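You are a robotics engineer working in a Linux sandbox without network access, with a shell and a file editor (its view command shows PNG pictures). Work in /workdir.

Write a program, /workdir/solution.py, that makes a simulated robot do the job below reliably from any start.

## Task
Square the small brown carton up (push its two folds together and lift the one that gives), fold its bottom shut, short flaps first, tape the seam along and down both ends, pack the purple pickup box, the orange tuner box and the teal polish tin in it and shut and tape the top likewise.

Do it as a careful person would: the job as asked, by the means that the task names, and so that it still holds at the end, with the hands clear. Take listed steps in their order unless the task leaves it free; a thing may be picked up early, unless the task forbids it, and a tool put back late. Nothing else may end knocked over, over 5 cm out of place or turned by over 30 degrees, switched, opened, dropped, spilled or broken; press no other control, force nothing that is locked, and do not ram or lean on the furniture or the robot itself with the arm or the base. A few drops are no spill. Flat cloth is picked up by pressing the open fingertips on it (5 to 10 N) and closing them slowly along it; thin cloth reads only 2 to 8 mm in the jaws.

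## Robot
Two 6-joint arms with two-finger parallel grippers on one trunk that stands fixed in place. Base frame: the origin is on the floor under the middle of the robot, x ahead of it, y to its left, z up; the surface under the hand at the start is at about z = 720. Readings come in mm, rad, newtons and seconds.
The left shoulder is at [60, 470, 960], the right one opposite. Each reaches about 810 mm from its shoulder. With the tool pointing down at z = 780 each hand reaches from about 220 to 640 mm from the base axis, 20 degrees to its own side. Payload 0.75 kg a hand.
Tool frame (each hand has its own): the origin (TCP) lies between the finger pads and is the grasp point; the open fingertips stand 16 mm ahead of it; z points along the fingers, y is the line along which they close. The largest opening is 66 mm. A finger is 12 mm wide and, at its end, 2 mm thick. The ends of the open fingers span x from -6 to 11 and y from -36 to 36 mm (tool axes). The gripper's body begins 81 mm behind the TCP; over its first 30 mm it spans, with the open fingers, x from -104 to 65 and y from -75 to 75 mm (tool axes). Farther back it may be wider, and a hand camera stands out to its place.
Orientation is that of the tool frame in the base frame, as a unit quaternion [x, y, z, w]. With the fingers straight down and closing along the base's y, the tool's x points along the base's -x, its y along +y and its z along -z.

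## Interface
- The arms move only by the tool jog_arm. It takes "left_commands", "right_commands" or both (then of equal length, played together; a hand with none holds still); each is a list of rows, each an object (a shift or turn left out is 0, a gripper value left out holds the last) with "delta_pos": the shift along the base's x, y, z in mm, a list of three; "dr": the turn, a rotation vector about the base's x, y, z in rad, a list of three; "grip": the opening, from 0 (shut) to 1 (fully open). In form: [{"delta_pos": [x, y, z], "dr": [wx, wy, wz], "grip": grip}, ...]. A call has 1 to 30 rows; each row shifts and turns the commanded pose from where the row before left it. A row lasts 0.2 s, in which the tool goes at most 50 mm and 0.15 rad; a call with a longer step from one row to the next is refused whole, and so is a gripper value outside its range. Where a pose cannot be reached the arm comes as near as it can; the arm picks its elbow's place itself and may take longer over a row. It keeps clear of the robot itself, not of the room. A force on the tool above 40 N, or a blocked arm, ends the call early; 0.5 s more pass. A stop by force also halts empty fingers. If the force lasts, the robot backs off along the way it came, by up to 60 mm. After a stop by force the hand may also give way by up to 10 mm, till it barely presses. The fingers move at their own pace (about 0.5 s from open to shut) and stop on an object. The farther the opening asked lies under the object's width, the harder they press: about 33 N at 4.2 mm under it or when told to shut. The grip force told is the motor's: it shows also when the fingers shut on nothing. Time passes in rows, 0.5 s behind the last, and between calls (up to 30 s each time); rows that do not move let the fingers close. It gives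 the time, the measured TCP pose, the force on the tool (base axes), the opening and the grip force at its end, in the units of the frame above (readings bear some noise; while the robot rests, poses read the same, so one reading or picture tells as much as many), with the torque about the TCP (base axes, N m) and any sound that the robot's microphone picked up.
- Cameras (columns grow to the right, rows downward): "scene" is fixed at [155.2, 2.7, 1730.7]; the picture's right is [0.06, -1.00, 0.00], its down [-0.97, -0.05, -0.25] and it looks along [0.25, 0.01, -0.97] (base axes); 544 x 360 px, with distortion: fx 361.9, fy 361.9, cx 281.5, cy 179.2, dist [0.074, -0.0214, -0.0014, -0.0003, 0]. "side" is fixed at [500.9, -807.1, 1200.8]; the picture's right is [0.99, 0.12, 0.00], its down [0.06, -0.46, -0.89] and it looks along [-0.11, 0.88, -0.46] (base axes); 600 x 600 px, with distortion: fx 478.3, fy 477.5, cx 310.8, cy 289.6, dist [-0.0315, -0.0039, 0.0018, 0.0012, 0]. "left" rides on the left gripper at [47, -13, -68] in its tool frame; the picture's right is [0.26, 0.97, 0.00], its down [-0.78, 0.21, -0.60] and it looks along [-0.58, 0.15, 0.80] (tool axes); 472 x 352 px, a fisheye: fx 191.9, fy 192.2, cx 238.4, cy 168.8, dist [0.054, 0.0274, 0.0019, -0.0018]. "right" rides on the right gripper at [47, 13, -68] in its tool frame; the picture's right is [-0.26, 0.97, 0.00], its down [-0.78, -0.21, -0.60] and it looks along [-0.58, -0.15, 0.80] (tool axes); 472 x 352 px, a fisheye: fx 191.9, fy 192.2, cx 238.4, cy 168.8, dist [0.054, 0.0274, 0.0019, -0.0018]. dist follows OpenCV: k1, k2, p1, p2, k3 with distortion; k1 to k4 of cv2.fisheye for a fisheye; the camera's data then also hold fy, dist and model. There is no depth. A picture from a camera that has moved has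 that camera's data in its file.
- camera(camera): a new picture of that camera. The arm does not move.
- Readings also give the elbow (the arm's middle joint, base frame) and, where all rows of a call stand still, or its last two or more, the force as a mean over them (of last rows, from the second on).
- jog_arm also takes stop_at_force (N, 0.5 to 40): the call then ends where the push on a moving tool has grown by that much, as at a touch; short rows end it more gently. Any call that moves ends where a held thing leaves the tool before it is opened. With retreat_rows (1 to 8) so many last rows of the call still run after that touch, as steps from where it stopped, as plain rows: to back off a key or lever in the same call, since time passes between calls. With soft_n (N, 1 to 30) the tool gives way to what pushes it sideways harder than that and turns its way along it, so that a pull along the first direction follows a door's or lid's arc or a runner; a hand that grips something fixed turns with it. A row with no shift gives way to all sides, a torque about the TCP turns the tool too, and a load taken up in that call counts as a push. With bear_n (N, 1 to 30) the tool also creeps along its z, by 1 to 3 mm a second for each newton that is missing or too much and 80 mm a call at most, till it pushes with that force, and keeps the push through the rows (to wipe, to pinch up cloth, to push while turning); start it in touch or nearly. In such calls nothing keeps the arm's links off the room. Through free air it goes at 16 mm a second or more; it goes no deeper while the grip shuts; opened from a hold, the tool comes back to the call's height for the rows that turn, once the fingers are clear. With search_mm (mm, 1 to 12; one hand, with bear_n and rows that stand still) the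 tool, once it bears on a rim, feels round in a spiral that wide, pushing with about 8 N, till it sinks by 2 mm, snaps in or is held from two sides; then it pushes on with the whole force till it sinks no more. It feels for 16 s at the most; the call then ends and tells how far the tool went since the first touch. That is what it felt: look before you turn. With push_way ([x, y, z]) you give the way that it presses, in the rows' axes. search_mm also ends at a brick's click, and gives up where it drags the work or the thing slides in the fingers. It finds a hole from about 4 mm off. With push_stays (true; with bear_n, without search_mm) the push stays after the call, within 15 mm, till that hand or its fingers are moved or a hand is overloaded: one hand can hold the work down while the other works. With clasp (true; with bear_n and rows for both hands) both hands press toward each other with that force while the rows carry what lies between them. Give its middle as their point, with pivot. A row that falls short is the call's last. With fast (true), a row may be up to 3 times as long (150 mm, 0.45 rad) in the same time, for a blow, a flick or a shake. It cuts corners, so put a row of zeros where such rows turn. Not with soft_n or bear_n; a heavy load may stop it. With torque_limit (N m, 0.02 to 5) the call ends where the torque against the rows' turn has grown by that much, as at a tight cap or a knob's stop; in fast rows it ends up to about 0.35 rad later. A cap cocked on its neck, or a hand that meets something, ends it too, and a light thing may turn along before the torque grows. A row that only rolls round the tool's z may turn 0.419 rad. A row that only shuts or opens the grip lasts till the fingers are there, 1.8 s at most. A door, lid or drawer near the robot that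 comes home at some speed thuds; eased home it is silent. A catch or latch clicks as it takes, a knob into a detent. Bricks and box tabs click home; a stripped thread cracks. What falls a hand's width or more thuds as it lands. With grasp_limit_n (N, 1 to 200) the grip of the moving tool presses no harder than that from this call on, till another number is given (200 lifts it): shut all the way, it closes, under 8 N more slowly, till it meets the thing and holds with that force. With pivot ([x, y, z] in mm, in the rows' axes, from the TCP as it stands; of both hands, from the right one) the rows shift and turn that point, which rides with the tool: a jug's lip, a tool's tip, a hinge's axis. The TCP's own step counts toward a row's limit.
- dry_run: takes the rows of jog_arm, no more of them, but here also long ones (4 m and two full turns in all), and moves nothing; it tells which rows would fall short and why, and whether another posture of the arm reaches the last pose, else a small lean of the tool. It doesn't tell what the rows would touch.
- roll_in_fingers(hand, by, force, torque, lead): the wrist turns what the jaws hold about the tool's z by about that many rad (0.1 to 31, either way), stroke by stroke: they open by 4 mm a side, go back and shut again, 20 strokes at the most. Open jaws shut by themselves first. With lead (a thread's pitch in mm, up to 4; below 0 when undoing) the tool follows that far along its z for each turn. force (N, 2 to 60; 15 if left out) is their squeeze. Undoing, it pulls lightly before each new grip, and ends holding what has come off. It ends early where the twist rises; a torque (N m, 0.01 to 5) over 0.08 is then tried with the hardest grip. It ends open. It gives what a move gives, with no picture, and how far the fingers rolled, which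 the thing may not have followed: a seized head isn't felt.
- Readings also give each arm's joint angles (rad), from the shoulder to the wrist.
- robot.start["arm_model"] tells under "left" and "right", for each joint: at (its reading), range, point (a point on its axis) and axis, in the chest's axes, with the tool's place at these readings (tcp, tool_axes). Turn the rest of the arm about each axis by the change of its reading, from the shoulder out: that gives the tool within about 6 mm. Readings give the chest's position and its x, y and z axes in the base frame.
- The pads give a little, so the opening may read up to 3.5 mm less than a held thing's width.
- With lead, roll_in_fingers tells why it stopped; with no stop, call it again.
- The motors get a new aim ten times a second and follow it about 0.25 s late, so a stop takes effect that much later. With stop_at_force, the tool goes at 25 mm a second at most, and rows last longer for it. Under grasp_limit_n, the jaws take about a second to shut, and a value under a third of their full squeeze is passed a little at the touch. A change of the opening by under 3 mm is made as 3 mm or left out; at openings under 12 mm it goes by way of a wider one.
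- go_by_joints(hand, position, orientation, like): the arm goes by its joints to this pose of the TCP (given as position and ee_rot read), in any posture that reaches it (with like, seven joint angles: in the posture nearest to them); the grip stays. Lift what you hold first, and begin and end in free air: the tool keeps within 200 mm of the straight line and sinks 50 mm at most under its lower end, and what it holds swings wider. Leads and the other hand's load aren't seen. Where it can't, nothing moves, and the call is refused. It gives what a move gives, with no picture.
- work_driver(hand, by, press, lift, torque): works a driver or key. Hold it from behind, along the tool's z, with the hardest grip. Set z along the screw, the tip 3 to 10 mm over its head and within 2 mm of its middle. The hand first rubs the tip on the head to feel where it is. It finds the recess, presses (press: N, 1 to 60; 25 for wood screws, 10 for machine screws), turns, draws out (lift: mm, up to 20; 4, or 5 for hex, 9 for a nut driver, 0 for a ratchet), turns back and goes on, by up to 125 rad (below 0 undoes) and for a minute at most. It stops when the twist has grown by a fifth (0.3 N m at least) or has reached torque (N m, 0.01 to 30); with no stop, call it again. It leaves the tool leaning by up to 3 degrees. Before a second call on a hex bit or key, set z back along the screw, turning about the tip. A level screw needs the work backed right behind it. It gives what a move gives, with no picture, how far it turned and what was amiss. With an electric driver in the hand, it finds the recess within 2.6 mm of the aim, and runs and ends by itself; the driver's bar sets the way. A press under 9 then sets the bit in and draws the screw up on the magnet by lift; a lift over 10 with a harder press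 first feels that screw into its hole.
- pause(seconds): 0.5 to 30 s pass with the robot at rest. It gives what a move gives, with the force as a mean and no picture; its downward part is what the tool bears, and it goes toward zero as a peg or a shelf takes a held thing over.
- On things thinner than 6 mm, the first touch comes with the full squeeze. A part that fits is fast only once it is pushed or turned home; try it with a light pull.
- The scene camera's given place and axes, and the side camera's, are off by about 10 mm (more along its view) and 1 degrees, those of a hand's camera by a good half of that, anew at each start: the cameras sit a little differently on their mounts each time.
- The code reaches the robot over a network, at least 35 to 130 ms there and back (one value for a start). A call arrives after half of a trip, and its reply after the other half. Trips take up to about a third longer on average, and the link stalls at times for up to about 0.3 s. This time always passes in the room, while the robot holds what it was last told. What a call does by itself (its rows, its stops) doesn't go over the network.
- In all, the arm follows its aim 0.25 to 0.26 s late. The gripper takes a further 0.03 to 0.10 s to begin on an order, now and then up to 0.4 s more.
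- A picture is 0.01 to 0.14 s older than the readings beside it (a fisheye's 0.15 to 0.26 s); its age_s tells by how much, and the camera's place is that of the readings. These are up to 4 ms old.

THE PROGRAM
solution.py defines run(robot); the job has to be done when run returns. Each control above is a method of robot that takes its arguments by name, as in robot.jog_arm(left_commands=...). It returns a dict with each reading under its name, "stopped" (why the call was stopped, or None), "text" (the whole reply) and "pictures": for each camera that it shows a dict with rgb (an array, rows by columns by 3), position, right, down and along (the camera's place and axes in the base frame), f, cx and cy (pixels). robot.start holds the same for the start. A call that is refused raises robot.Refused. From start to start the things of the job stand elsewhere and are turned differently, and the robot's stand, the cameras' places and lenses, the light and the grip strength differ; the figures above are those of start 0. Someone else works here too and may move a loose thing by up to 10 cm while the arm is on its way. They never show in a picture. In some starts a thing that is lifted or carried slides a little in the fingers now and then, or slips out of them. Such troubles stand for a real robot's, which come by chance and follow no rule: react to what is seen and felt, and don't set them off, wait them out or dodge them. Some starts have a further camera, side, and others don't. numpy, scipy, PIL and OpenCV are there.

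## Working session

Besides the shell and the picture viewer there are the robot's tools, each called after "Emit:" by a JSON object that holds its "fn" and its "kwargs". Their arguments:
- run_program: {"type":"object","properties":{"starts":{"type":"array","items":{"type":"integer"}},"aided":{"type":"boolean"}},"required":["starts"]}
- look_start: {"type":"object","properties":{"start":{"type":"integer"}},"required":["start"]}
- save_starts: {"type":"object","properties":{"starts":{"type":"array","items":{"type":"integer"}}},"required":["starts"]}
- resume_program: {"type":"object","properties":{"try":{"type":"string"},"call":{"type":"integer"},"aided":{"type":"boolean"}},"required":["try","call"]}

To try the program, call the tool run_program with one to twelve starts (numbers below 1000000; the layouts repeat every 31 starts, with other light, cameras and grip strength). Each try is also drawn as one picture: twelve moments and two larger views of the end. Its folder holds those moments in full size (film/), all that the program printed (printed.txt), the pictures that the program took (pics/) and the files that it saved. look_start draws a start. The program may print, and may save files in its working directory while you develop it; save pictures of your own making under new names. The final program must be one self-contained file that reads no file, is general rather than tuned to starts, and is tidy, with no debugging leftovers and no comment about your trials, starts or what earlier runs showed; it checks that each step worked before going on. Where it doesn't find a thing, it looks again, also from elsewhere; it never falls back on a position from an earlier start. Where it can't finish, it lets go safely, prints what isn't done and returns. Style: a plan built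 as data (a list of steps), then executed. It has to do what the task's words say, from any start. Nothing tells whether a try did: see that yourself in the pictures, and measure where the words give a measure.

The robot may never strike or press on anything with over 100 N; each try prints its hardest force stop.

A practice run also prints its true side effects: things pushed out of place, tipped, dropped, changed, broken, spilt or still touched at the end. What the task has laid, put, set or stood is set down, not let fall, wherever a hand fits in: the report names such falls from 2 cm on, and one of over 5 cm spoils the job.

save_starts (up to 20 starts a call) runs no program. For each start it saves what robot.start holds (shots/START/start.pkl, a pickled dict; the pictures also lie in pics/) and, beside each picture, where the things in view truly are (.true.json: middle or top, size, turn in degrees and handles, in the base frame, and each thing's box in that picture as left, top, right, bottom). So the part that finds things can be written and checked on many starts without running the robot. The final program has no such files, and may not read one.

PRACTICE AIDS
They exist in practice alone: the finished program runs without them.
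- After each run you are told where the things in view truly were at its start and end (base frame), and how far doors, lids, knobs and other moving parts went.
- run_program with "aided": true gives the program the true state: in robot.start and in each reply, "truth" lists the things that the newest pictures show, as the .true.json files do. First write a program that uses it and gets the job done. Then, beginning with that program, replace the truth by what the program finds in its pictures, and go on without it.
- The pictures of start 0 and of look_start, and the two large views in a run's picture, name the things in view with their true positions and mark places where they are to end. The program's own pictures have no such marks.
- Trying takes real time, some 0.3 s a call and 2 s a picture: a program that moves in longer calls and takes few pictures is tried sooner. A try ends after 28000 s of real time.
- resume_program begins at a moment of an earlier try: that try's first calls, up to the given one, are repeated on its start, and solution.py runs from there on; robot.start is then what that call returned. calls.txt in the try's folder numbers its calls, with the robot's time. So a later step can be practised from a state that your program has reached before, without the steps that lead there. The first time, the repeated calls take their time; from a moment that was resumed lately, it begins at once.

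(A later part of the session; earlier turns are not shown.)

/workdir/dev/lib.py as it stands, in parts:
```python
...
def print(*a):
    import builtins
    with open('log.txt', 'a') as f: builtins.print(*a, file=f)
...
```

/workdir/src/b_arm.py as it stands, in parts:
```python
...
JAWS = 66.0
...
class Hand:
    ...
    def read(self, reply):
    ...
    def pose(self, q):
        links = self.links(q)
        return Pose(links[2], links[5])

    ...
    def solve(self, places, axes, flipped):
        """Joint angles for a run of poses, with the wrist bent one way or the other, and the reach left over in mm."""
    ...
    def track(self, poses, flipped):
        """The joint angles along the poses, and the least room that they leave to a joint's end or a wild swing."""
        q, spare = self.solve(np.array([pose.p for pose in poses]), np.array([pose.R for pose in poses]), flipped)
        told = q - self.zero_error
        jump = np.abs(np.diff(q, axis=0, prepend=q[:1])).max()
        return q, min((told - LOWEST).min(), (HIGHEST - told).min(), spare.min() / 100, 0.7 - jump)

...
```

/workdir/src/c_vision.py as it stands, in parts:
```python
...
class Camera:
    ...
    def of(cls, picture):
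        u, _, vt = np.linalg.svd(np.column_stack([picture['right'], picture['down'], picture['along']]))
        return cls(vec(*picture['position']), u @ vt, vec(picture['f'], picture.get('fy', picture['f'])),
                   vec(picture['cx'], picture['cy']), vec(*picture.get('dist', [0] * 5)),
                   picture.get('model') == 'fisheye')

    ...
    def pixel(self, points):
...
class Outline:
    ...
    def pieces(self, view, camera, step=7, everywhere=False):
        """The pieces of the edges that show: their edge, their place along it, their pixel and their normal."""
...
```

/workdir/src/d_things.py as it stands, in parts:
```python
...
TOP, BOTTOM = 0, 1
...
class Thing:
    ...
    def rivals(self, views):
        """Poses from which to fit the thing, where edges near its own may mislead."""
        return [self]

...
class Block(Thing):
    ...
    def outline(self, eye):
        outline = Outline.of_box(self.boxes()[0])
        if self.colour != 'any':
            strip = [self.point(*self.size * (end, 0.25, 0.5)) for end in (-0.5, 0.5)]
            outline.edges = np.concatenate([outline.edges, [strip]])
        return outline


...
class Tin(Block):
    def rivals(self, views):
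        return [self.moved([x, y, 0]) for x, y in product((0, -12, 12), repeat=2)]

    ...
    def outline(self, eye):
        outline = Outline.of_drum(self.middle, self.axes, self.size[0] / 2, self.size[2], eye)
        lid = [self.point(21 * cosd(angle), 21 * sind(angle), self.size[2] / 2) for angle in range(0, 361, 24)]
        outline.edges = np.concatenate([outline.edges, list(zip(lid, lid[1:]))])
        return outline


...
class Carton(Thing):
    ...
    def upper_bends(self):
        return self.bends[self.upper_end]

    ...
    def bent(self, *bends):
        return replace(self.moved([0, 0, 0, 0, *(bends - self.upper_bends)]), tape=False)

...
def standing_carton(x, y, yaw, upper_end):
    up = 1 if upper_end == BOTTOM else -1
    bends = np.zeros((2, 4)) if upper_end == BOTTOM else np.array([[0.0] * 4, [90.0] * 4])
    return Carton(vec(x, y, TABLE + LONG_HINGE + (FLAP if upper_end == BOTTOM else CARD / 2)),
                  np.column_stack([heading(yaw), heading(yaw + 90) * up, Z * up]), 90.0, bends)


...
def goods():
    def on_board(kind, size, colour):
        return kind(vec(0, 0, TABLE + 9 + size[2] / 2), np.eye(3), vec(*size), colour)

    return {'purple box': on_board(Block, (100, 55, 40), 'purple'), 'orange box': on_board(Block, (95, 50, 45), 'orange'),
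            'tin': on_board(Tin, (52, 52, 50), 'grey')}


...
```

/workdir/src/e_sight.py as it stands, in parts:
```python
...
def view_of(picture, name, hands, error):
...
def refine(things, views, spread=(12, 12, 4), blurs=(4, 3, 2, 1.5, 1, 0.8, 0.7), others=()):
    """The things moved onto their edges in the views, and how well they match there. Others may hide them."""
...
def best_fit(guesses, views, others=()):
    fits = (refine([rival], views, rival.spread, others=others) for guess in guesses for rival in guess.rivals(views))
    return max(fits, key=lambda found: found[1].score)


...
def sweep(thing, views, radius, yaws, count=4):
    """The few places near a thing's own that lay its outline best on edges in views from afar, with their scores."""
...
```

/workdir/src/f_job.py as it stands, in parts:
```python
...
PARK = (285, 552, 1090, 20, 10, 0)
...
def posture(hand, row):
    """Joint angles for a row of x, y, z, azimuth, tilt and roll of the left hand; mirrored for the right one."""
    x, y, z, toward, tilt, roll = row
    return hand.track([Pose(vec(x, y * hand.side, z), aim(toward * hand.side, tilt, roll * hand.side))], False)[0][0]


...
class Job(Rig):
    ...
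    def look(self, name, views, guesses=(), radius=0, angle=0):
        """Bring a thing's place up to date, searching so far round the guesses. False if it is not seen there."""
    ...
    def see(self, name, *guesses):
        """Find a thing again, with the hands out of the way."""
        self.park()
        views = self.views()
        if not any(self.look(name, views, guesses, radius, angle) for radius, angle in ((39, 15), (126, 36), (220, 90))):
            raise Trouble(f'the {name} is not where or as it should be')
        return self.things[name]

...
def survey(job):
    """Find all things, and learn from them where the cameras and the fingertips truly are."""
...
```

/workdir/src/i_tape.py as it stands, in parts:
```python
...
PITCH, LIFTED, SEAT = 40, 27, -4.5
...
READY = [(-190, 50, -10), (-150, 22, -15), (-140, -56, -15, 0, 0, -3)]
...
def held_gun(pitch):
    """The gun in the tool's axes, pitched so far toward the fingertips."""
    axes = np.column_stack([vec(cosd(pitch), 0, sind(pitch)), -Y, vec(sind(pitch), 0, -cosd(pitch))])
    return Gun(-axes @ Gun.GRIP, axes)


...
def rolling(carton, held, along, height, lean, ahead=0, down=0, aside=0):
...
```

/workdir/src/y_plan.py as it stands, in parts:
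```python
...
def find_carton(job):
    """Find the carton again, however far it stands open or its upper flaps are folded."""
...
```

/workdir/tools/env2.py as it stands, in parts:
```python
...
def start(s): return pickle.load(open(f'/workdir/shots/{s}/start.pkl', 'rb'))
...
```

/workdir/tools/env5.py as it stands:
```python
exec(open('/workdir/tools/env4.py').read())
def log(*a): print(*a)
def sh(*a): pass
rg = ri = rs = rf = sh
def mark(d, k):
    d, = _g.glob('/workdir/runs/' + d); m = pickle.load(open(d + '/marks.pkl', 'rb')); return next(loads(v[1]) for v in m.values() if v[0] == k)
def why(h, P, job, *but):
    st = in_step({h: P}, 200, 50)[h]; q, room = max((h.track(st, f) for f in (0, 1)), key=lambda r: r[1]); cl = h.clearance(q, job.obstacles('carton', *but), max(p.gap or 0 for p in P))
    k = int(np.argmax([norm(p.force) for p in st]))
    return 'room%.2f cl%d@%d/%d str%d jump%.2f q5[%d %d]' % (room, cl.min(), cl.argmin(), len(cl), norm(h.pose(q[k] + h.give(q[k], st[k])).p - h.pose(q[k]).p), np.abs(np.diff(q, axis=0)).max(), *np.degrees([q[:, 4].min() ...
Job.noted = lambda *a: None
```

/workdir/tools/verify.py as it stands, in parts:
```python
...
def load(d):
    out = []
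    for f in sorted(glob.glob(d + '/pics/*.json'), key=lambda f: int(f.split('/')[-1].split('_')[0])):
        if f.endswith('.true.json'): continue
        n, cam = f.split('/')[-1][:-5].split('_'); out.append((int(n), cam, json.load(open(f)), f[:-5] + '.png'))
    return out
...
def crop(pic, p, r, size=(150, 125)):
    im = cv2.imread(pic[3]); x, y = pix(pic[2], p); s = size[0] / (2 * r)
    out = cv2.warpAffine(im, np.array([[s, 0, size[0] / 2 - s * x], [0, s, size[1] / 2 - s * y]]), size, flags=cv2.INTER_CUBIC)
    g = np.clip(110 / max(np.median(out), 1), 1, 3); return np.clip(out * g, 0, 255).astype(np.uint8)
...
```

```bash
cd /workdir && cat tools/env4.py tools/env.py 2>/dev/null | head -60; cat start0/pics/000_left.json start0/pics/000_right.json; ls shots | head -3; python3 - <<'E'
import cv2, numpy as np, sys
sys.argv=['x']; exec(open('/workdir/tools/verify.py').read().split('if __name__')[0])
P={p[0]:p for p in load('/workdir/runs/108_start3121')}
C=np.array([388,-148,790]); u=np.array([np.cos(np.radians(-49)),np.sin(np.radians(-49)),0]); s=(200,166)
T=[crop(P[468],C+(0,0,90),66,s),crop(P[474],C+(0,0,70)-u*108,80,s),crop(P[475],C+(0,0,70)+u*108,80,s),crop(P[719],C,72,s),crop(P[1016],C+(0,0,20),66,s),crop(P[1023],C-u*108,80,s),crop(P[1024],C+u*108,80,s)]
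cv2.imwrite('view/m.png',np.hstack(T))
E
```

```text
exec(open('/workdir/tools/env2.py').read())
_z = open('/workdir/src/z_dev.py').read()
exec(_z[_z.index('def true_carton'):_z.index('def true_things')]); exec(_z[_z.index('def gun_true'):_z.index('def true_gun')])
def job_of(d):
    m = pickle.load(open(d + '/marks.pkl', 'rb')); return loads(m[max(m)][1])
def shots(d, *ns):
    job = job_of(d); V = []
    for n in ns:
        f, = _g.glob('%s/s%04d_*.pkl' % (d, n)); v, t = shot(f, None, job.errors); V.append(v); job.left, job.right = job.hands = loads(pickle.load(open(f, 'rb'))[2])
    return job, V, t
def crop(im, px, half, scale):
    x, y = (np.asarray(px) * scale).astype(int); im = cv2.copyMakeBorder(im, half, half, half, half, cv2.BORDER_CONSTANT); x = np.clip(x, 0, im.shape[1] - 2 * half); y = np.clip(y, 0, im.shape[0] - 2 * half); return im[y:y + 2 * half, x:x + 2 * half]
import builtins
_src = ''.join(open('/workdir/dev/%s.py' % f).read() + '\n' for f in ('lib', 'cam', 'model', 'aid', 'steps'))
exec(_src, globals()); print = builtins.print
{"position": [310.3, 203.9, 1105.0], "right": [-0.2521, 0.9676, 0.0144], "down": [0.7841, 0.1956, 0.589], "along": [0.5672, 0.1597, -0.8079], "f": 191.9, "cx": 238.4, "cy": 168.8, "fy": 192.2, "dist": [0.054, 0.0274, 0.0019, -0.0018], "model": "fisheye", "age_s": 0.18}{"position": [288.8, -91.6, 1113.9], "right": [0.252, 0.9677, -0.0134], "down": [0.7845, -0.1962, 0.5883], "along": [0.5666, -0.1588, -0.8086], "f": 191.9, "cx": 238.4, "cy": 168.8, "fy": 192.2, "dist": [0.054, 0.0274, 0.0019, -0.0018], "model": "fisheye", "age_s": 0.166}0
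1
10
```

View /workdir/view/m.png

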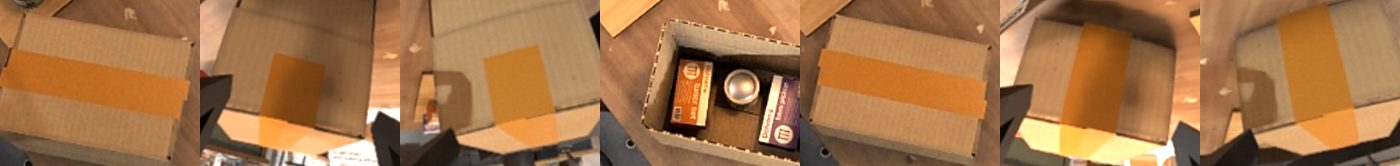

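```bash
cd /workdir && cat tools/env2.py; cat > tools/replay.py <<'E'
"""Offline looks at the pictures of a run of the clean program: joints come from the cameras' places."""
exec(open('/workdir/tools/env5.py').read())
import json as _j
_s0 = pickle.load(open('/workdir/shots/0/start.pkl', 'rb'))
def _mount(name):
    h = Hand(name); h.read(_s0); c = Camera.of(_s0['pictures'][name]); p = h.pose(h.joints)
    return p.R.T @ (c.place - p.p), p.R.T @ c.axes
MOUNT = {n: _mount(n) for n in ('left', 'right')}
class Replay(Job):
    def __init__(s, d):
        s.d = '/workdir/runs/' + d; s.left, s.right = s.hands = Hand('left'), Hand('right')
        s.list = [f.split('/')[-1][:-4] for f in sorted(_g.glob(s.d + '/pics/*.png'), key=lambda f: int(f.split('/')[-1].split('_')[0]))]
        s.errors = {n: np.zeros(6) for n in ('scene', 'side') if '000_' + n in s.list}
        s.things, s.leaflet, s.calibrated = {}, [], False; s.doubted = []
        s.queue = [n for n in s.list if not n.startswith('000')]; s.flip = False
        for h in s.hands: h.gap = JAWS; s.set(h, posture(h, PARK))
    def set(s, h, q): h.joints = q; h.at = h.goal = h.pose(q)
    def park(s, *hands):
        for h in hands or s.hands: s.set(h, posture(h, PARK))
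    def go(s, h, q, gap=JAWS): s.set(h, q)
    def picture(s, n):
        p = _j.load(open('%s/pics/%s.json' % (s.d, n))); p['rgb'] = cv2.imread('%s/pics/%s.png' % (s.d, n))[..., ::-1].copy(); return p
    def pose_from(s, n):
        name = n.split('_')[1]; h = getattr(s, name); c = Camera.of(s.picture(n)); R = c.axes @ MOUNT[name][1].T
        s.set(h, h.solve((c.place - R @ MOUNT[name][0])[None], R[None], s.flip)[0][0] + h.zero_error)
    def get(s, *ns):
        ns = [next(m for m in s.list if int(m.split('_')[0]) == n) if isinstance(n, int) else n for n in ns]
        for n in ns:
            if n.split('_')[1] in MOUNT: s.pose_from(n)
        return [view_of(s.picture(n), n.split('_')[1], s.hands, s.errors.get(n.split('_')[1])) for n in ns]
    def views(s, *hands, fixed=None):
        names = [*(s.errors if fixed is None else fixed), *(h.name for h in hands)]; ns, s.queue = s.queue[:len(names)], s.queue[len(names):]
        assert [n.split('_')[1] for n in ns] == names, (ns, names)
        return s.get(*ns)
    def noted(s, name, found, r): print('  look', name, 'm%.2f n%d sc%.0f' % (r.match, r.count, r.score), found.middle.round(), '%.0f' % found.yaw, *((found.upper_bends.round(), '%.0f' % found.shear, found.tape) if name == 'carton' else ()))
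def draw(views, things, f='/workdir/view/m.png'):
    T = []
    for v in views:
        im = cv2.resize(v.rgb[..., ::-1], None, fx=2, fy=2, interpolation=cv2.INTER_CUBIC); im[cv2.resize(v.usable, None, fx=2, fy=2) < 0.5] //= 2
        for t, col in zip(things, ((0, 255, 0), (255, 0, 255), (255, 255, 0))):
            for p in t.outline(v.camera.place).pieces(v, v.camera)[2]: cv2.circle(im, tuple((p * 2 + 0.5).round().astype(int).tolist()), 1, col, -1)
        if v.name == 'scene':
            x, y = (v.camera.pixel(things[0].middle) * 2).astype(int); im = cv2.resize(crop(im, (x, y), 150, 1), (704, 704), interpolation=cv2.INTER_NEAREST)
        T.append(cv2.resize(im, (int(im.shape[1] * 560 / im.shape[0]), 560)))
    cv2.imwrite(f, np.hstack(T))
E
cat > /tmp/r1.py <<'E'
exec(open('/workdir/tools/replay.py').read())
job = Replay('108_start3118'); survey(job); pickle.dump((job.errors, [(h.zero_error, h.mount_error) for h in job.hands], {k: (t.middle, t.axes) for k, t in job.things.items()}), open('/tmp/cal3118.pkl', 'wb'))
for k in goods(): job.things.pop(k)
job.things['carton'] = standing_carton(388, -148, -49, TOP).bent(90, 90, 90, 90)
job.park(); V = job.get(1103)
carton = job.carton
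shapes = [carton.bent(long, short, long, short) for long, short in ((0, 0), (0, 25), (0, 62), (25, 86), (52, 87))]
places = [place for shape in [carton, *shapes] for _, place in sweep(shape, V, 90, np.arange(-30, 31, 3), 2)]
job.look('carton', V, [carton, *places]); before = job.carton
for job.flip in (False, True):
    job.things['carton'] = before; job.right.holds = 'gun'; job.right.held = held_gun(PITCH); job.right.gap = 20
    job.set(job.right, job.right.track([rolling(before, job.right.held, *READY[0])], False)[0][0])
    V = job.get(1126, 1127); print(job.flip, job.left.joints, job.look('carton', V))
    for r in before.rivals(V):
        (f,), res = refine([r], V, r.spread); job.noted('carton', f, res)
    if not job.flip: draw(V, [best_fit([before], V)[0][0]])
E
time python3 /tmp/r1.py
```

```text
import glob as _g, json, pickle, os, sys, time
for _f in sorted(_g.glob('/workdir/src/[a-y]_*.py')): exec(compile(open(_f).read(), _f, 'exec'), globals())
np.set_printoptions(precision=1, suppress=True, linewidth=200)
def start(s): return pickle.load(open(f'/workdir/shots/{s}/start.pkl', 'rb'))
def truth0(s):
    t = {}
    for c in ['scene', 'side', 'left', 'right']:
        for th in json.load(open(f'/workdir/shots/{s}/pics/000_{c}.true.json'))['things']: t[th['name'].replace('small brown ', '')] = th
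    return t
def draw(view, cam, outline, scale=2, im=None, colour=(0, 255, 255)):
    if im is None: im = cv2.resize(view.rgb, None, fx=scale, fy=scale, interpolation=cv2.INTER_CUBIC)
    _, _, px, n = outline.pieces(view, cam, 5)
    for p in (px + 0.5) * scale - 0.5: cv2.circle(im, (int(p[0] * 16), int(p[1] * 16)), 14, colour, -1, cv2.LINE_AA, 4)
    return im
def sheet(ims, cols, path='/workdir/view/m.png'):
    h = max(i.shape[0] for i in ims); w = max(i.shape[1] for i in ims); o = np.zeros((h * -(-len(ims) // cols), w * cols, 3), np.uint8)
    for k, i in enumerate(ims): o[k // cols * h:k // cols * h + i.shape[0], k % cols * w:k % cols * w + i.shape[1]] = i
    cv2.imwrite(path, o[..., ::-1])
def label(im, t): im = np.ascontiguousarray(im); cv2.putText(im, str(t), (3, 13), 0, 0.45, (255, 255, 0)); return im
NAMES = {'carton': 'carton', 'board': 'order board', 'purple box': 'purple pickup box', 'orange box': 'orange tuner box', 'tin': 'teal polish tin', 'gun': 'red tape gun'}
def true_carton(T, shear=90, still=False):
    T = {k[7:]: t for k, t in T.items() if k.startswith('carton ') and 'pivot' in t}
    n = max(t.get('n', 0) for t in T.values()); T = {k: t for k, t in T.items() if t.get('n', 0) == n or still}
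    th = [180 - t['now'] if k == 'back wall' else t['now'] for k, t in T.items() if k.endswith('wall')]
    m = Carton(vec(0, 0, 0), np.eye(3), th[0] if th else shear, np.zeros((2, 4))); A, B = [], []; g = m.slant; o = np.cross(g, Z)
    for k, t in T.items():
        w = k.split()
        if w[1] == 'wall': p, ax = m.at(*{'right': (1, -1), 'back': (1, 1), 'left': (-1, 1)}[w[0]]), Z
        else:
            e = 1 if w[1] == 'bottom' else -1; m.bends[(e + 1) // 2, ['front', 'right', 'back', 'left'].index(w[0])] = t['now']
            p, ax = {'front': (m.at(0, -1, e * 50.5) - Y * 1.7, -X), 'back': (m.at(0, 1, e * 50.5) + Y * 1.7, X), 'right': (m.at(1, 0, e * 47) + o * 1.7, -g), 'left': (m.at(-1, 0, e * 47) - o * 1.7, g)}[w[0]]; ax = ax * e
        A += [p - ax * 30, p + ax * 30]; B += [vec(*t['pivot']) - vec(*t['axis']) * 30, vec(*t['pivot']) + vec(*t['axis']) * 30]
    A, B = np.array(A), np.array(B); R = Rotation.align_vectors(B - B.mean(0), A - A.mean(0))[0].as_matrix()
    return Carton(B.mean(0) - R @ A.mean(0), R, m.shear, m.bends)
def true_things(t):
    out = {'carton': true_carton(t, still=True)}
    for k, o in {**goods(), 'board': Block(vec(0, 0, TABLE + 4.5), np.eye(3), vec(150, 290, 9), 'any'), 'gun': Gun(vec(0, 0, TABLE + 29), np.eye(3))}.items():
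        if NAMES[k] in t: out[k] = o.placed(vec(*t[NAMES[k]]['centre']), t[NAMES[k]]['yaw'])
    return out
import io
class _U(pickle.Unpickler):
    def persistent_load(s, i): return None if i == 'robot' else globals()[i]
def loads(b): return _U(io.BytesIO(b)).load()
def shot(f, H=None, errors=None):
    p, t, h = pickle.load(open(f, 'rb')); h = loads(h); name = f[:-4].split('_')[-1]
    if H:
        for a, b in zip(H, h): a.joints, a.gap = b.joints - b.zero_error + a.zero_error, b.gap
    return view_of(p, name, H or h, (errors or {}).get(name, np.zeros(6))), t
SURVEYS = sorted(_g.glob('/workdir/runs/06[12]_*'))
def last_truth(d): return pickle.load(open(sorted(_g.glob(d + '/s*.pkl'))[-1], 'rb'))[1]
  look carton m0.46 n152 sc45 [ 434. -183.  726.] -105 [0. 0. 0. 0.] 2 False
  look board m0.54 n78 sc32 [466. 171. 724.] 81
  look purple box m0.47 n40 sc11 [554. 156. 749.] -99
  look orange box m0.65 n31 sc19 [462. 171. 752.] -104
  look tin m0.48 n43 sc10 [372. 178. 754.] -0
  look carton m0.71 n146 sc104 [ 429. -174.  726.] -104 [0. 0. 0. 0.] 2 False
  look board m0.87 n67 sc61 [456. 193. 724.] 81
  look purple box m0.64 n40 sc21 [550. 178. 749.] -97
  look orange box m0.80 n28 sc23 [456. 192. 752.] -103
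  look tin m0.47 n43 sc10 [362. 210. 754.] -0
  look gun m0.70 n60 sc40 [ 446. -500.  749.] -7
  look carton m0.58 n117 sc57 [ 388. -145.  772.] -52 [90. 90. 90. 90.] 87 True
  look carton m0.50 n202 sc80 [ 388. -145.  772.] -52 [90. 90. 90. 90.] 87 True
False [ 1.1  0.7  1.2 -0.3  0.5  0.4] True
  look carton m0.50 n202 sc80 [ 388. -145.  772.] -52 [90. 90. 90. 90.] 87 True
  look carton m0.50 n202 sc80 [ 388. -145.  772.] -52 [90. 90. 90. 90.] 87 True
  look carton m0.40 n281 sc32 [ 388. -145.  772.] -52 [55. 88. 51. 87.] 87 False
  look carton m0.50 n203 sc78 [ 388. -145.  772.] -52 [90. 90. 90. 90.] 87 True
True [ 1.1  0.7  1.2  2.8 -0.5 -2.7] True
  look carton m0.50 n203 sc78 [ 388. -145.  772.] -52 [90. 90. 90. 90.] 87 True
  look carton m0.50 n203 sc78 [ 388. -145.  772.] -52 [90. 90. 90. 90.] 87 True
  look carton m0.38 n279 sc22 [ 388. -145.  772.] -52 [55. 89. 51. 90.] 87 False
real	0m15.865s
user	0m19.046s
sys	0m0.100s
```

```bash
cd /workdir && cat src/j_pack.py src/k_fallen.py; grep -n "def bring" -A32 src/*.py
```

```text
# ---------------------------------------------------------------------------------------------------------------------
# Turning the carton over and packing it
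# ---------------------------------------------------------------------------------------------------------------------
TURNING, PACKING = (385, -125, -70), (418, -195, -52)
AXLE, FLOOR, CARRYING, STOWING_TILT = 60, TABLE + 2 * CARD, TABLE + 245, 24
ENDS = {'purple box': 54, 'orange box': -54}


def clasping(carton, stance, height, angle, back, push):
    """The left tip, on which the carton turns, and the right fingers, which turn it by its other end wall."""
    along, middle = carton.axes[:, 0], at_height(carton.middle, TABLE + height)
    half = along * (LONG / 2 + CARD + back)
    driver = turn(along, angle) @ aim(carton.yaw + 180, 90 - 12 * cosd(angle), 180)
    return (Pose.touching(middle - half + Z * 8, aim(carton.yaw + stance[0], stance[1]), TIP_HIGH, 0, along * push),
            Pose.touching(middle + half, driver, TIP, 40, -along * push))


def turning(carton, stance):
    start = 2 * LONG_HINGE + FLAP - AXLE
    return [clasping(carton, stance, *stage) for stage in (
        (start + 60, 0, 45, 0), (start, 0, 25, 0), (start, 0, 4, 0), (start, 0, 0, 13),
        *((180, angle, 0, 13) for angle in range(0, 181, 15)),
        (AXLE + 35, 180, 0, 13), (AXLE, 180, 0, 13), (AXLE, 180, 0, 1), (AXLE + 4, 180, 30, 0), (AXLE + 150, 180, 45, 0))]


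def turning_site(job):
    """The least cost of turning the carton over, and the place for it."""
    def cost(place):
        carton = standing_carton(*place, BOTTOM)
        return (job.effort(job.both(turning(carton, (-15, 54))), 'carton')
                + lack(room_for(carton, job.obstacles('carton')), 36)
                + job.effort({hand: [cornering(carton, hand, 52, 45)] for hand in job.hands}, 'carton')
                + norm(np.subtract(place, TURNING) / (400, 400, 100)))

    return minimise(cost, (385, 345), (-125, -80, -35), (-70, -54))


def turn_over(job):
    def stance_for(carton):
        return min(((round(job.effort(job.both(turning(carton, stance)), 'carton'), 1), stance)
                    for stance in product((-15, -25, 0, 15), (54, 48, 60))), key=lambda found: found[0])

    if job.carton.upper_end == TOP:
        return
    bring(job, *with_gun_aside(job, turning_site)[1])
    stance = stance_for(job.carton)[1]
    for hand, path in job.both(turning(job.carton, stance)).items():
        job.reach(hand, path, 'carton')
    carton = job.check('carton', *job.hands)
    _, ready, near, clasped, lifted, *rolls, low, down, eased, back, clear = turning(carton, stance)
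    job.settle(job.both([ready]))
    job.move(job.both([near, clasped]), speed=25)
    sh(job, 'clasped %s' % (stance,), *job.hands)
    job.move(job.both([lifted]), speed=50)
    sh(job, 'lifted', *job.hands)
    job.move(job.both(rolls), spin=28)
    sh(job, 'rolled', *job.hands)
    job.move(job.both([low]), speed=50)
    sh(job, 'low', *job.hands)
    job.move(job.both([down]), speed=20)
    sh(job, 'down', *job.hands)
    job.move(job.both([eased]), speed=30)
    sh(job, 'eased', *job.hands)
    job.move(job.both([back, clear]), speed=70)
    job.things['carton'] = standing_carton(*carton.middle[:2], carton.yaw, TOP)
    job.see('carton')


def astride(thing, side, tilt, ahead=0, depth=8):
    """Open fingers across a box or a tin, with the tool tilted along it or so far to the side of that."""
    yaw = thing.yaw + side
    return Pose(thing.middle + heading(yaw) * ahead + Z * (thing.size[2] / 2 - depth), aim(yaw, tilt), JAWS)


def leaning(grip, lean):
    return grip.turned(np.cross(grip.R[:, 1], Z), lean, grip.p - Z * 8)


def holding(held, thing):
    """The hand's pose that brings the thing in it to this place."""
    R = thing.axes @ held.axes.T
    return Pose(thing.middle - R @ held.middle, R)


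def sides_of(thing):
    return range(0, 360, 20 if isinstance(thing, Tin) else 180)


def packing_grip(thing, side):
    """The hand has to keep to the carton's far wall, so it takes a box off its middle."""
    return astride(thing, side, STOWING_TILT, -2 if isinstance(thing, Tin) else 21, min(9, thing.size[2] - 35))


def stowed(carton, along, height, lean=0):
    """The hand's pose in the carton, so far along it, so high above the table and leaning so far toward that end."""
    far = heading(carton.yaw + 90)
    return Pose(at_height(carton.middle + carton.axes[:, 0] * along + far * 28, TABLE + height),
                turn(far, -lean) @ aim(carton.yaw + 90, STOWING_TILT))


def stowing(job, name, grip):
    """From the grip to as deep in the carton as the hand fits: a box a little toward its end, the tin between the boxes."""
    between = np.clip(sum(job.packed.values()) / 2 - 1, -15, 15)
    end = stowed(job.carton, ENDS[name] / 4 if name in ENDS else between, 51)
    return [replace(pose, p=at_height(pose.p, CARRYING), gap=None) for pose in (grip, end)] + [end + Z * 60, end]


def beside_carton(job, hand, grip):
    """The cost of coming to a grip near the carton, or near the end of the arm's reach."""
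    near = np.array([hand.joints_near(grip.back(distance), hand.joints) for distance in (0, 32, 65)])
    return 3 * lack(hand.clearance(near, [job.carton.hull()]).min(), 30) + 2 * lack(585 - hand.span(grip), 50)


def carrying_effort(job, hand, name, grip, path):
    """The cost of taking the thing by the grip and going along the path."""
    span = max(map(hand.span, in_step({hand: [grip, *path]}, 200, 50)[hand]))
    return (strain(hand, [grip.back(65), grip, *path], job.obstacles(name, 'carton'))[0]
            + beside_carton(job, hand, grip) + 2 * lack(595 - span, 25))


def best_packing(job, name, thing):
    """The least cost at which the right hand packs the thing from where it is, and the side from which it grips."""
    def cost(side):
        grip = packing_grip(thing, side)
        return carrying_effort(job, job.right, name, grip, stowing(job, name, grip))

    outward = azimuth(thing.middle - job.right.shoulder) - thing.yaw
    side = min(sides_of(thing), key=lambda side: abs(wrap(side - outward)))
    return cost(side), side


def pick(job, hand, name, gripping, force, lean=0):
    """Take a box or the tin, after a last look with the hand's own camera. Leaning pads bring it into line with them."""
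    thing = job.check_closely(name, hand)
    level = gripping(thing)
    grip = leaning(level, lean)
    job.settle({hand: grip.back(32)}, within=1.5, speed=70)
    job.move({hand: grip}, speed=40)
    ri(job, 'astride', hand, name)
    if hand.miss[2] > 7:
        raise Trouble(f'a finger has landed on the {name}')
    job.grasp(hand, name, thing.size[1] - 6, thing.size[1] + 4 + abs(lean) / 3, force)
    held, hand.source = thing.within(hand.at), hand.at
    hand.held = replace(held, middle=held.middle * (1, 0, 1), axes=thing.within(level).axes)
    ri(job, 'held', hand, name)


def set_down(job, hand, name, end):
    job.settle({hand: end + Z * 12}, speed=60)
    ri(job, 'low', hand, name)
    job.touch(hand, -Z, 12)
    job.shift({hand: -Z * 3}, speed=15)
    ri(job, 'down', hand, name)
    job.things[name] = hand.held.carried(hand.at).laid()
    job.let_go(hand, JAWS)
    ri(job, 'open', hand, name)


def pass_on(job, name):
    """The left hand sets the thing on a free spot of the table, turned as the right hand needs it."""
    def placed(x, y, yaw):
        return thing.placed(vec(x, y, 0), yaw).laid()

    def path(grip, held, goal):
        return [replace(grip + Z * 62, gap=None), holding(held, goal) + Z * 75, holding(held, goal)]

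    def spot_cost(values):
        goal = placed(*values)
        return (best_packing(job, name, goal)[0] + carrying_effort(job, hand, name, astride(goal, 180, 0), [])
                + lack(room_for(goal, [PLATE, job.carton.hull(), *job.obstacles(name, 'carton')]), 25))

    def cost(choice):
        yaw, side, tilt, lean = choice
        level = astride(thing, side, tilt)
        grip = leaning(level, lean)
        way = path(grip, thing.within(level), placed(x, y, yaw))
        return (carrying_effort(job, hand, name, grip, way) + beside_carton(job, hand, way[-1])
                + abs(tilt) / 200 + abs(lean) / 30 + abs(wrap(yaw - thing.yaw)) / 3000)

    hand, thing = job.left, job.things[name]
    _, (x, y, yaw) = minimise(spot_cost, range(250, 440, 45), range(-60, 100, 35), (50, 75))
    yaws, leans = (range(0, 360, 60), [0]) if isinstance(thing, Tin) else ((yaw, yaw + 180), (0, 6, -6, 12, -12))
    yaw, side, tilt, lean = min(product(yaws, sides_of(thing), (0, 12, -12, 24, -24), leans), key=cost)
    log('  spot', np.round([x, y, yaw]), side, tilt, lean, '%.2f' % cost((yaw, side, tilt, lean)))
    level = astride(thing, side, tilt)
    grip = leaning(level, lean)
    job.reach(hand, [grip.back(65), grip, *path(grip, thing.within(level), placed(x, y, yaw))], name, 'carton')
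    pick(job, hand, name, lambda thing: astride(thing, side, tilt), 14, lean)
    *over, end = path(hand.goal, hand.held, placed(x, y, yaw))
    job.move({hand: over}, speed=120)
    set_down(job, hand, name, end)
    job.shift({hand: Z * 60}, speed=90)
    job.find_again(name)


def lies_inside(job, name):
    """Whether the thing shows in the carton, or else is nowhere to be seen beside it. If so, note where it is packed."""
    def inside():
        return job.carton.hull().distance(job.things[name].middle) < -15

    if inside():
        job.park()
        views, expected = job.views(fixed=['scene']), job.things[name]
        if not job.look(name, views) and job.spot_in(views, name, expected.laid(), job.carton.middle, 300):
            if not job.spot_in(job.views(job.left), name, job.things[name], job.things[name].middle, 170):
                job.things[name] = expected
    if inside():
        job.packed[name] = (job.things.pop(name).middle - job.carton.middle) @ job.carton.axes[:, 0]
    return name in job.packed


def shove_to_end(job, name):
    """Take the box anew by its upper edge and slide it to its end, leaning so as to stay clear of the short flap."""
    hand, thing = job.right, job.things[name]
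    grip = replace(hand.goal, p=at_height(hand.at.p, FLOOR + thing.size[2] + 2))
    held = thing.within(grip)
    job.settle({hand: grip}, within=1.5, speed=30)
    job.grasp(hand, name, thing.size[1] - 6, thing.size[1] + 4)
    ri(job, 'again', hand, name)
    end = stowed(job.carton, ENDS[name], 65, 17 * np.sign(ENDS[name]))
    try:
        job.move({hand: [grip + Z * 10, end]}, speed=30, spin=10)
    except Trouble as trouble:
        print(f'sliding the {name} to its end: {trouble}')
    ri(job, 'at end', hand, name)
    job.things[name] = held.carried(hand.at).laid(FLOOR)
    job.let_go(hand, JAWS)
    ri(job, 'open', hand, name)
    job.shift({hand: -hand.at.R[:, 2] * 20 + Z * 12}, speed=50)


def pack(job, name):
    hand = job.right
    if lies_inside(job, name):
        return
    bring(job, *PACKING)
    if best_packing(job, name, job.find_again(name))[0] > 0.9:
        pass_on(job, name)
    thing = job.things[name]
    side = best_packing(job, name, thing)[1]
    grip = packing_grip(thing, side)
    job.reach(hand, [grip.back(65), grip, *stowing(job, name, grip)], 'carton', *goods())
    pick(job, hand, name, lambda thing: packing_grip(thing, side), 200)
    high, over, inside, end = stowing(job, name, hand.goal)
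    job.move({hand: [high, over]}, speed=120)
    job.settle({hand: over + -Z * 20})
    ri(job, 'over', hand, name)
    job.settle({hand: inside}, speed=60)
    ri(job, 'inside', hand, name)
    job.touch(hand, -Z, 60, 0, 6)
    ri(job, 'down', hand, name)
    job.things[name] = hand.held.carried(hand.at).laid(FLOOR)
    job.let_go(hand, min(JAWS, thing.size[1] + 12))
    ri(job, 'open', hand, name)
    if name in ENDS and hand.at.p[2] < end.p[2] + 22:
        shove_to_end(job, name)
    job.move({hand: [inside, over]}, speed=70)
    job.see('carton')
    if not lies_inside(job, name):
        raise Trouble(f'the {name} is not in the carton')


# ---------------------------------------------------------------------------------------------------------------------
# Recovering the gun after it has slipped out of the hand
# ---------------------------------------------------------------------------------------------------------------------
GUN_LOOKOUTS = [(480, 650, 1060, 0, 20, 0), (480, 400, 1060, 0, 20, 0), (280, 400, 1060, 0, 8, 0)]
FREE_SPOT, BUTT, HANGING = vec(445, -490, 0), vec(-112, -18, 0), 264

# Stages of laying the hanging gun down: its lean, how far its end has trailed, the height to spare and the hand's tilt.
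LAYING = [(0, 0, 32, 25), (25, 12, 14, 25), (45, 15, 19, 20), (65, 15, 27, 10), (90, 15, 35, 0)]


def find_fallen_gun(job):
    hand = job.right
    job.park()
    views = job.views(hand, fixed=['scene'])
    for row in GUN_LOOKOUTS:
        job.go(hand, posture(hand, row))
        views += job.views(hand, fixed=())
    gun = spot_fallen([job.masked(view, 'gun') for view in views], vec(540, -500, 0), 380)
    if not gun:
        raise Trouble('the gun is not to be seen')
    job.things['gun'] = gun
    rf(job, 'found')
    return gun


def easiest(job, paths, favour=0.02):
    """Bring the right hand to the start of the easiest of the paths, favouring the first ones. Gives the rest of it."""
    costs = [job.effort({job.right: path}, 'gun') + lack(600 - max(map(job.right.span, path)), 60) + k * favour
             for k, path in enumerate(paths)]
    path = paths[int(np.argmin(costs))]
    log('  easiest', round(min(costs), 2), path[1].p.round(), path[1].R[:, 2].round(2), max(map(job.right.span, path)))
    job.reach(job.right, path, 'gun')
    return path[1:]


def reaching_out(hand, point, yaws):
    """Poses at the point, turned to any of the yaws, with the fingers pointing more or less away from the shoulder."""
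    across = np.cross(point - hand.shoulder, Z)
    return [Pose(point, turn(across, tilt) @ aim(yaw, 0)) for tilt in (0, 12, 24, 36) for yaw in yaws]


def topple(job, gun):
    """Tip the gun off its edge with a rising push: onto its side plate, unless that leads well away from the free spot."""
    hand, way = job.right, gun.axes[:, 2] * np.sign(gun.axes[:, 2] @ (FREE_SPOT - gun.middle) - 80)
    poses = reaching_out(hand, at_height(gun.point(*Gun.ROLL), TABLE + 106), gun.yaw + np.arange(0, 360, 90))
    beside, *push = easiest(job, [[replace(pose + (way * ahead + Z * up), gap=0) for ahead, up in (
        (-55, 60), (-55, -30), (45, 25), (45, 60))] for pose in poses])
    job.settle({hand: beside}, speed=70)
    job.move({hand: push}, speed=50)


def haul(job, gun):
    """Slide the gun to the free spot by its handle or roller; rather by the nearer, as the other may lie on something."""
    hand, way = job.right, at_height(FREE_SPOT - gun.middle, 0)
    ends = sorted([(gun.point(-80, -18, 0), 0), (gun.point(137, -46, 0), -30)], key=lambda end: end[0][0])
    poses = [pose for point, askew in ends for pose in reaching_out(
        hand, at_height(point, TABLE + 31), azimuth(gun.axes @ heading(askew)) + vec(0, 180))]
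    grip, end = easiest(job, [[replace(pose.back(90), gap=JAWS), pose, pose + way] for pose in poses], 0.05)
    job.settle({hand: grip}, speed=60)
    job.grasp(hand, 'gun', 10, 55)
    rf(job, 'hauling')
    job.move({hand: end}, speed=70)
    rf(job, 'hauled')
    job.let_go(hand, JAWS)
    job.things['gun'] = gun.placed(FREE_SPOT, gun.yaw)
    job.move({hand: end.back(90)}, speed=90)


def lay_over(job, gun):
    """Lift the gun by the butt till it hangs, turn it, and lay it toward the robot with its roller's end trailing."""
    def path(roll):
        grip = Pose(at_height(gun.point(*BUTT), TABLE + (27 if upset else 35)), aim(yaw, 0, roll))
        up, last = grip.p + gun.axes[:, 0] * 110 + Z * (HANGING + 15), yaw + np.clip(wrap(-yaw), -162, 162)
        turning = [Pose(up, aim(angle, 0, roll)) for angle in np.linspace(yaw, last, 5)]
        laying = [Pose(FREE_SPOT + heading(last) * (125 - HANGING * sind(lean) - trail)
                       + Z * (TABLE + HANGING * cosd(lean) + high), aim(last, tilt, roll))
                  for lean, trail, high, tilt in LAYING]
        return [replace(grip + Z * 90, gap=JAWS), grip, *turning, *laying]

    hand, upset = job.right, gun.axes[2, 2] < 0
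    yaw = gun.yaw + 180 * upset
    grip, *way = easiest(job, [path(0), path(180)])
    job.settle({hand: grip}, speed=60)
    job.grasp(hand, 'gun', 14, 30, 15)
    rf(job, 'butt')
    job.move({hand: way[:-4]}, speed=70, spin=30)
    rf(job, 'hanging')
    job.move({hand: way[-4:]}, speed=60)
    rf(job, 'laid')
    job.let_go(hand, JAWS)
    job.things['gun'] = job.gun_home.placed(FREE_SPOT - 40 * X, 0)
    job.shift({hand: Z * 90}, speed=90)


def recover_gun(job):
    """Bring the gun back to lying flat within easy reach, with its handle toward the robot."""
    for _ in range(7):
        gun = find_fallen_gun(job)
        ready = gun.axes[2, 2] > 0.5 and abs(gun.yaw) < 25
        if abs(gun.axes[2, 2]) < 0.5:
            topple(job, gun)
        elif norm((gun.middle - FREE_SPOT)[:2]) > (90 if ready else 45):
            haul(job, gun)
        elif not ready:
            lay_over(job, gun)
        else:
            find_gun(job)
            return
    raise Trouble('the gun does not come to lie as it should')
src/g_square.py:268:def bring(job, *place, ease=1):
src/g_square.py-269-    """Slide the standing carton to a place between both hands, unless it is near enough."""
src/g_square.py-270-    def path(carton, hand, tilt):
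src/g_square.py-271-        stroke = np.clip(yaw - carton.yaw, -30, 30)
src/g_square.py-272-        stages = [carton.moved(np.r_[(x, y) - carton.middle[:2], stroke] * share) for share in (0, 0.5, 1)]
src/g_square.py-273-        return [cornering(carton, hand, tilt, 56) + Z * 60, *(cornering(carton, hand, tilt, back) for back in (48, 3)),
src/g_square.py-274-                *(cornering(stage, hand, tilt, 0, 4) for stage in stages), cornering(stages[-1], hand, tilt, 45)]
src/g_square.py-275-
src/g_square.py-276-    def cost(hand, tilt):
src/g_square.py-277-        effort = job.effort({hand: path(job.carton, hand, tilt)}, 'carton')
src/g_square.py-278-        return round(effort, 1) + max(0, 52 - tilt) / 16 * (job.carton.upper_end == TOP)
src/g_square.py-279-
src/g_square.py-280-    x, y, yaw = site(job, *place)
src/g_square.py-281-    for slack in (1, 1, 1.3, 1.6, 2, 2.3):
src/g_square.py-282-        if max(norm(job.carton.middle[:2] - (x, y)) / 14, abs(yaw - job.carton.yaw) / 4) < max(slack, ease):
src/g_square.py-283-            return
src/g_square.py-284-        tilts = {hand: min((52, 60, 44, 36), key=lambda tilt: cost(hand, tilt)) for hand in job.hands}
src/g_square.py-285-        for hand in job.hands:
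src/g_square.py-286-            job.reach(hand, path(job.carton, hand, tilts[hand]), 'carton')
src/g_square.py-287-        carton = job.check('carton')
src/g_square.py-288-        _, ready, near, *stages, back = zip(*(path(carton, hand, tilts[hand]) for hand in job.hands))
src/g_square.py-289-        job.settle(job.both([ready]))
src/g_square.py-290-        job.move(job.both([near]), speed=40)
src/g_square.py-291-        sh(job, 'near', *job.hands)
src/g_square.py-292-        job.move(job.both(stages), speed=35, spin=10)
src/g_square.py-293-        sh(job, 'shoved', *job.hands)
src/g_square.py-294-        job.release(*job.hands)
src/g_square.py-295-        job.move(job.both([back, [pose + Z * 60 for pose in back]]), speed=80)
src/g_square.py-296-        job.see('carton', carton.placed(vec(x, y, 0), carton.yaw + np.clip(yaw - carton.yaw, -30, 30)))
src/g_square.py-297-    raise Trouble('the carton does not slide into place')
```

```bash
cd /workdir && cat > /tmp/r2.py <<'E'
exec(open('/workdir/tools/replay.py').read())
job = Replay('108_start3118'); survey(job)
for k in goods(): job.things.pop(k)
job.things['carton'] = standing_carton(388, -148, -49, TOP).bent(52, 87, 52, 87)
def q(*ns): job.queue = [next(m for m in job.list if int(m.split('_')[0]) == n) for n in ns]
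def gun_ready(k):
    job.right.holds = 'gun'; job.right.held = held_gun(PITCH); job.right.gap = 20
    job.set(job.right, job.right.track([rolling(job.carton, job.right.held, *READY[k])], False)[0][0])
def off(): job.right.holds = job.right.held = None; job.right.gap = JAWS; job.park()
q(877); job.see('carton')
print('ends'); job.look('carton', job.get(883, 884, 885))
q(912); find_carton(job)
print('ends'); job.look('carton', job.get(977, 978, 979))
gun_ready(0); job.look('carton', job.get(1004, 1005))
job.things['carton'] = job.carton.bent(90, 90, 90, 90)
gun_ready(1); job.look('carton', job.get(1014, 1015))
job.things['carton'] = job.carton.bent(90, 90, 90, 90)
for a, b in ((1103, 1126), (1144, 1168), (1187, 1210)):
    off(); q(a); find_carton(job)
    gun_ready(0); V = job.get(b, b + 1); print(job.look('carton', V))
    if b == 1126: draw(V, [best_fit([job.carton], V)[0][0]])
E
time python3 /tmp/r2.py | tail -18
```

```text
  look gun m0.70 n60 sc40 [ 446. -500.  749.] -7
  look carton m0.64 n136 sc83 [ 388. -145.  772.] -52 [54. 88. 53. 94.] 87 False
ends
  look carton m0.59 n368 sc168 [ 388. -145.  772.] -52 [54. 87. 53. 86.] 87 False
  look carton m0.64 n136 sc84 [ 388. -145.  772.] -52 [54. 88. 53. 94.] 87 False
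ends
  look carton m0.60 n377 sc181 [ 388. -145.  772.] -52 [54. 88. 52. 86.] 87 False
  look carton m0.64 n280 sc161 [ 388. -145.  772.] -52 [53. 92. 52. 89.] 87 False
  look carton m0.62 n96 sc55 [ 389. -145.  772.] -52 [90. 90. 90. 90.] 86 False
  look carton m0.55 n155 sc61 [ 388. -145.  772.] -52 [18. 90. 31. 83.] 87 False
  look carton m0.35 n340 sc-6 [ 388. -145.  772.] -52 [18. 90. 31. 83.] 88 False
False
  look carton m0.59 n117 sc59 [ 388. -144.  772.] -52 [90. 90. 90. 90.] 87 True
  look carton m0.49 n201 sc72 [ 388. -145.  772.] -52 [90. 90. 90. 90.] 87 True
True
  look carton m0.58 n117 sc59 [ 388. -145.  772.] -52 [90. 90. 90. 90.] 87 True
  look carton m0.50 n200 sc76 [ 388. -145.  772.] -52 [90. 90. 90. 90.] 87 True
True
real	0m23.662s
user	0m26.695s
sys	0m0.109s
```

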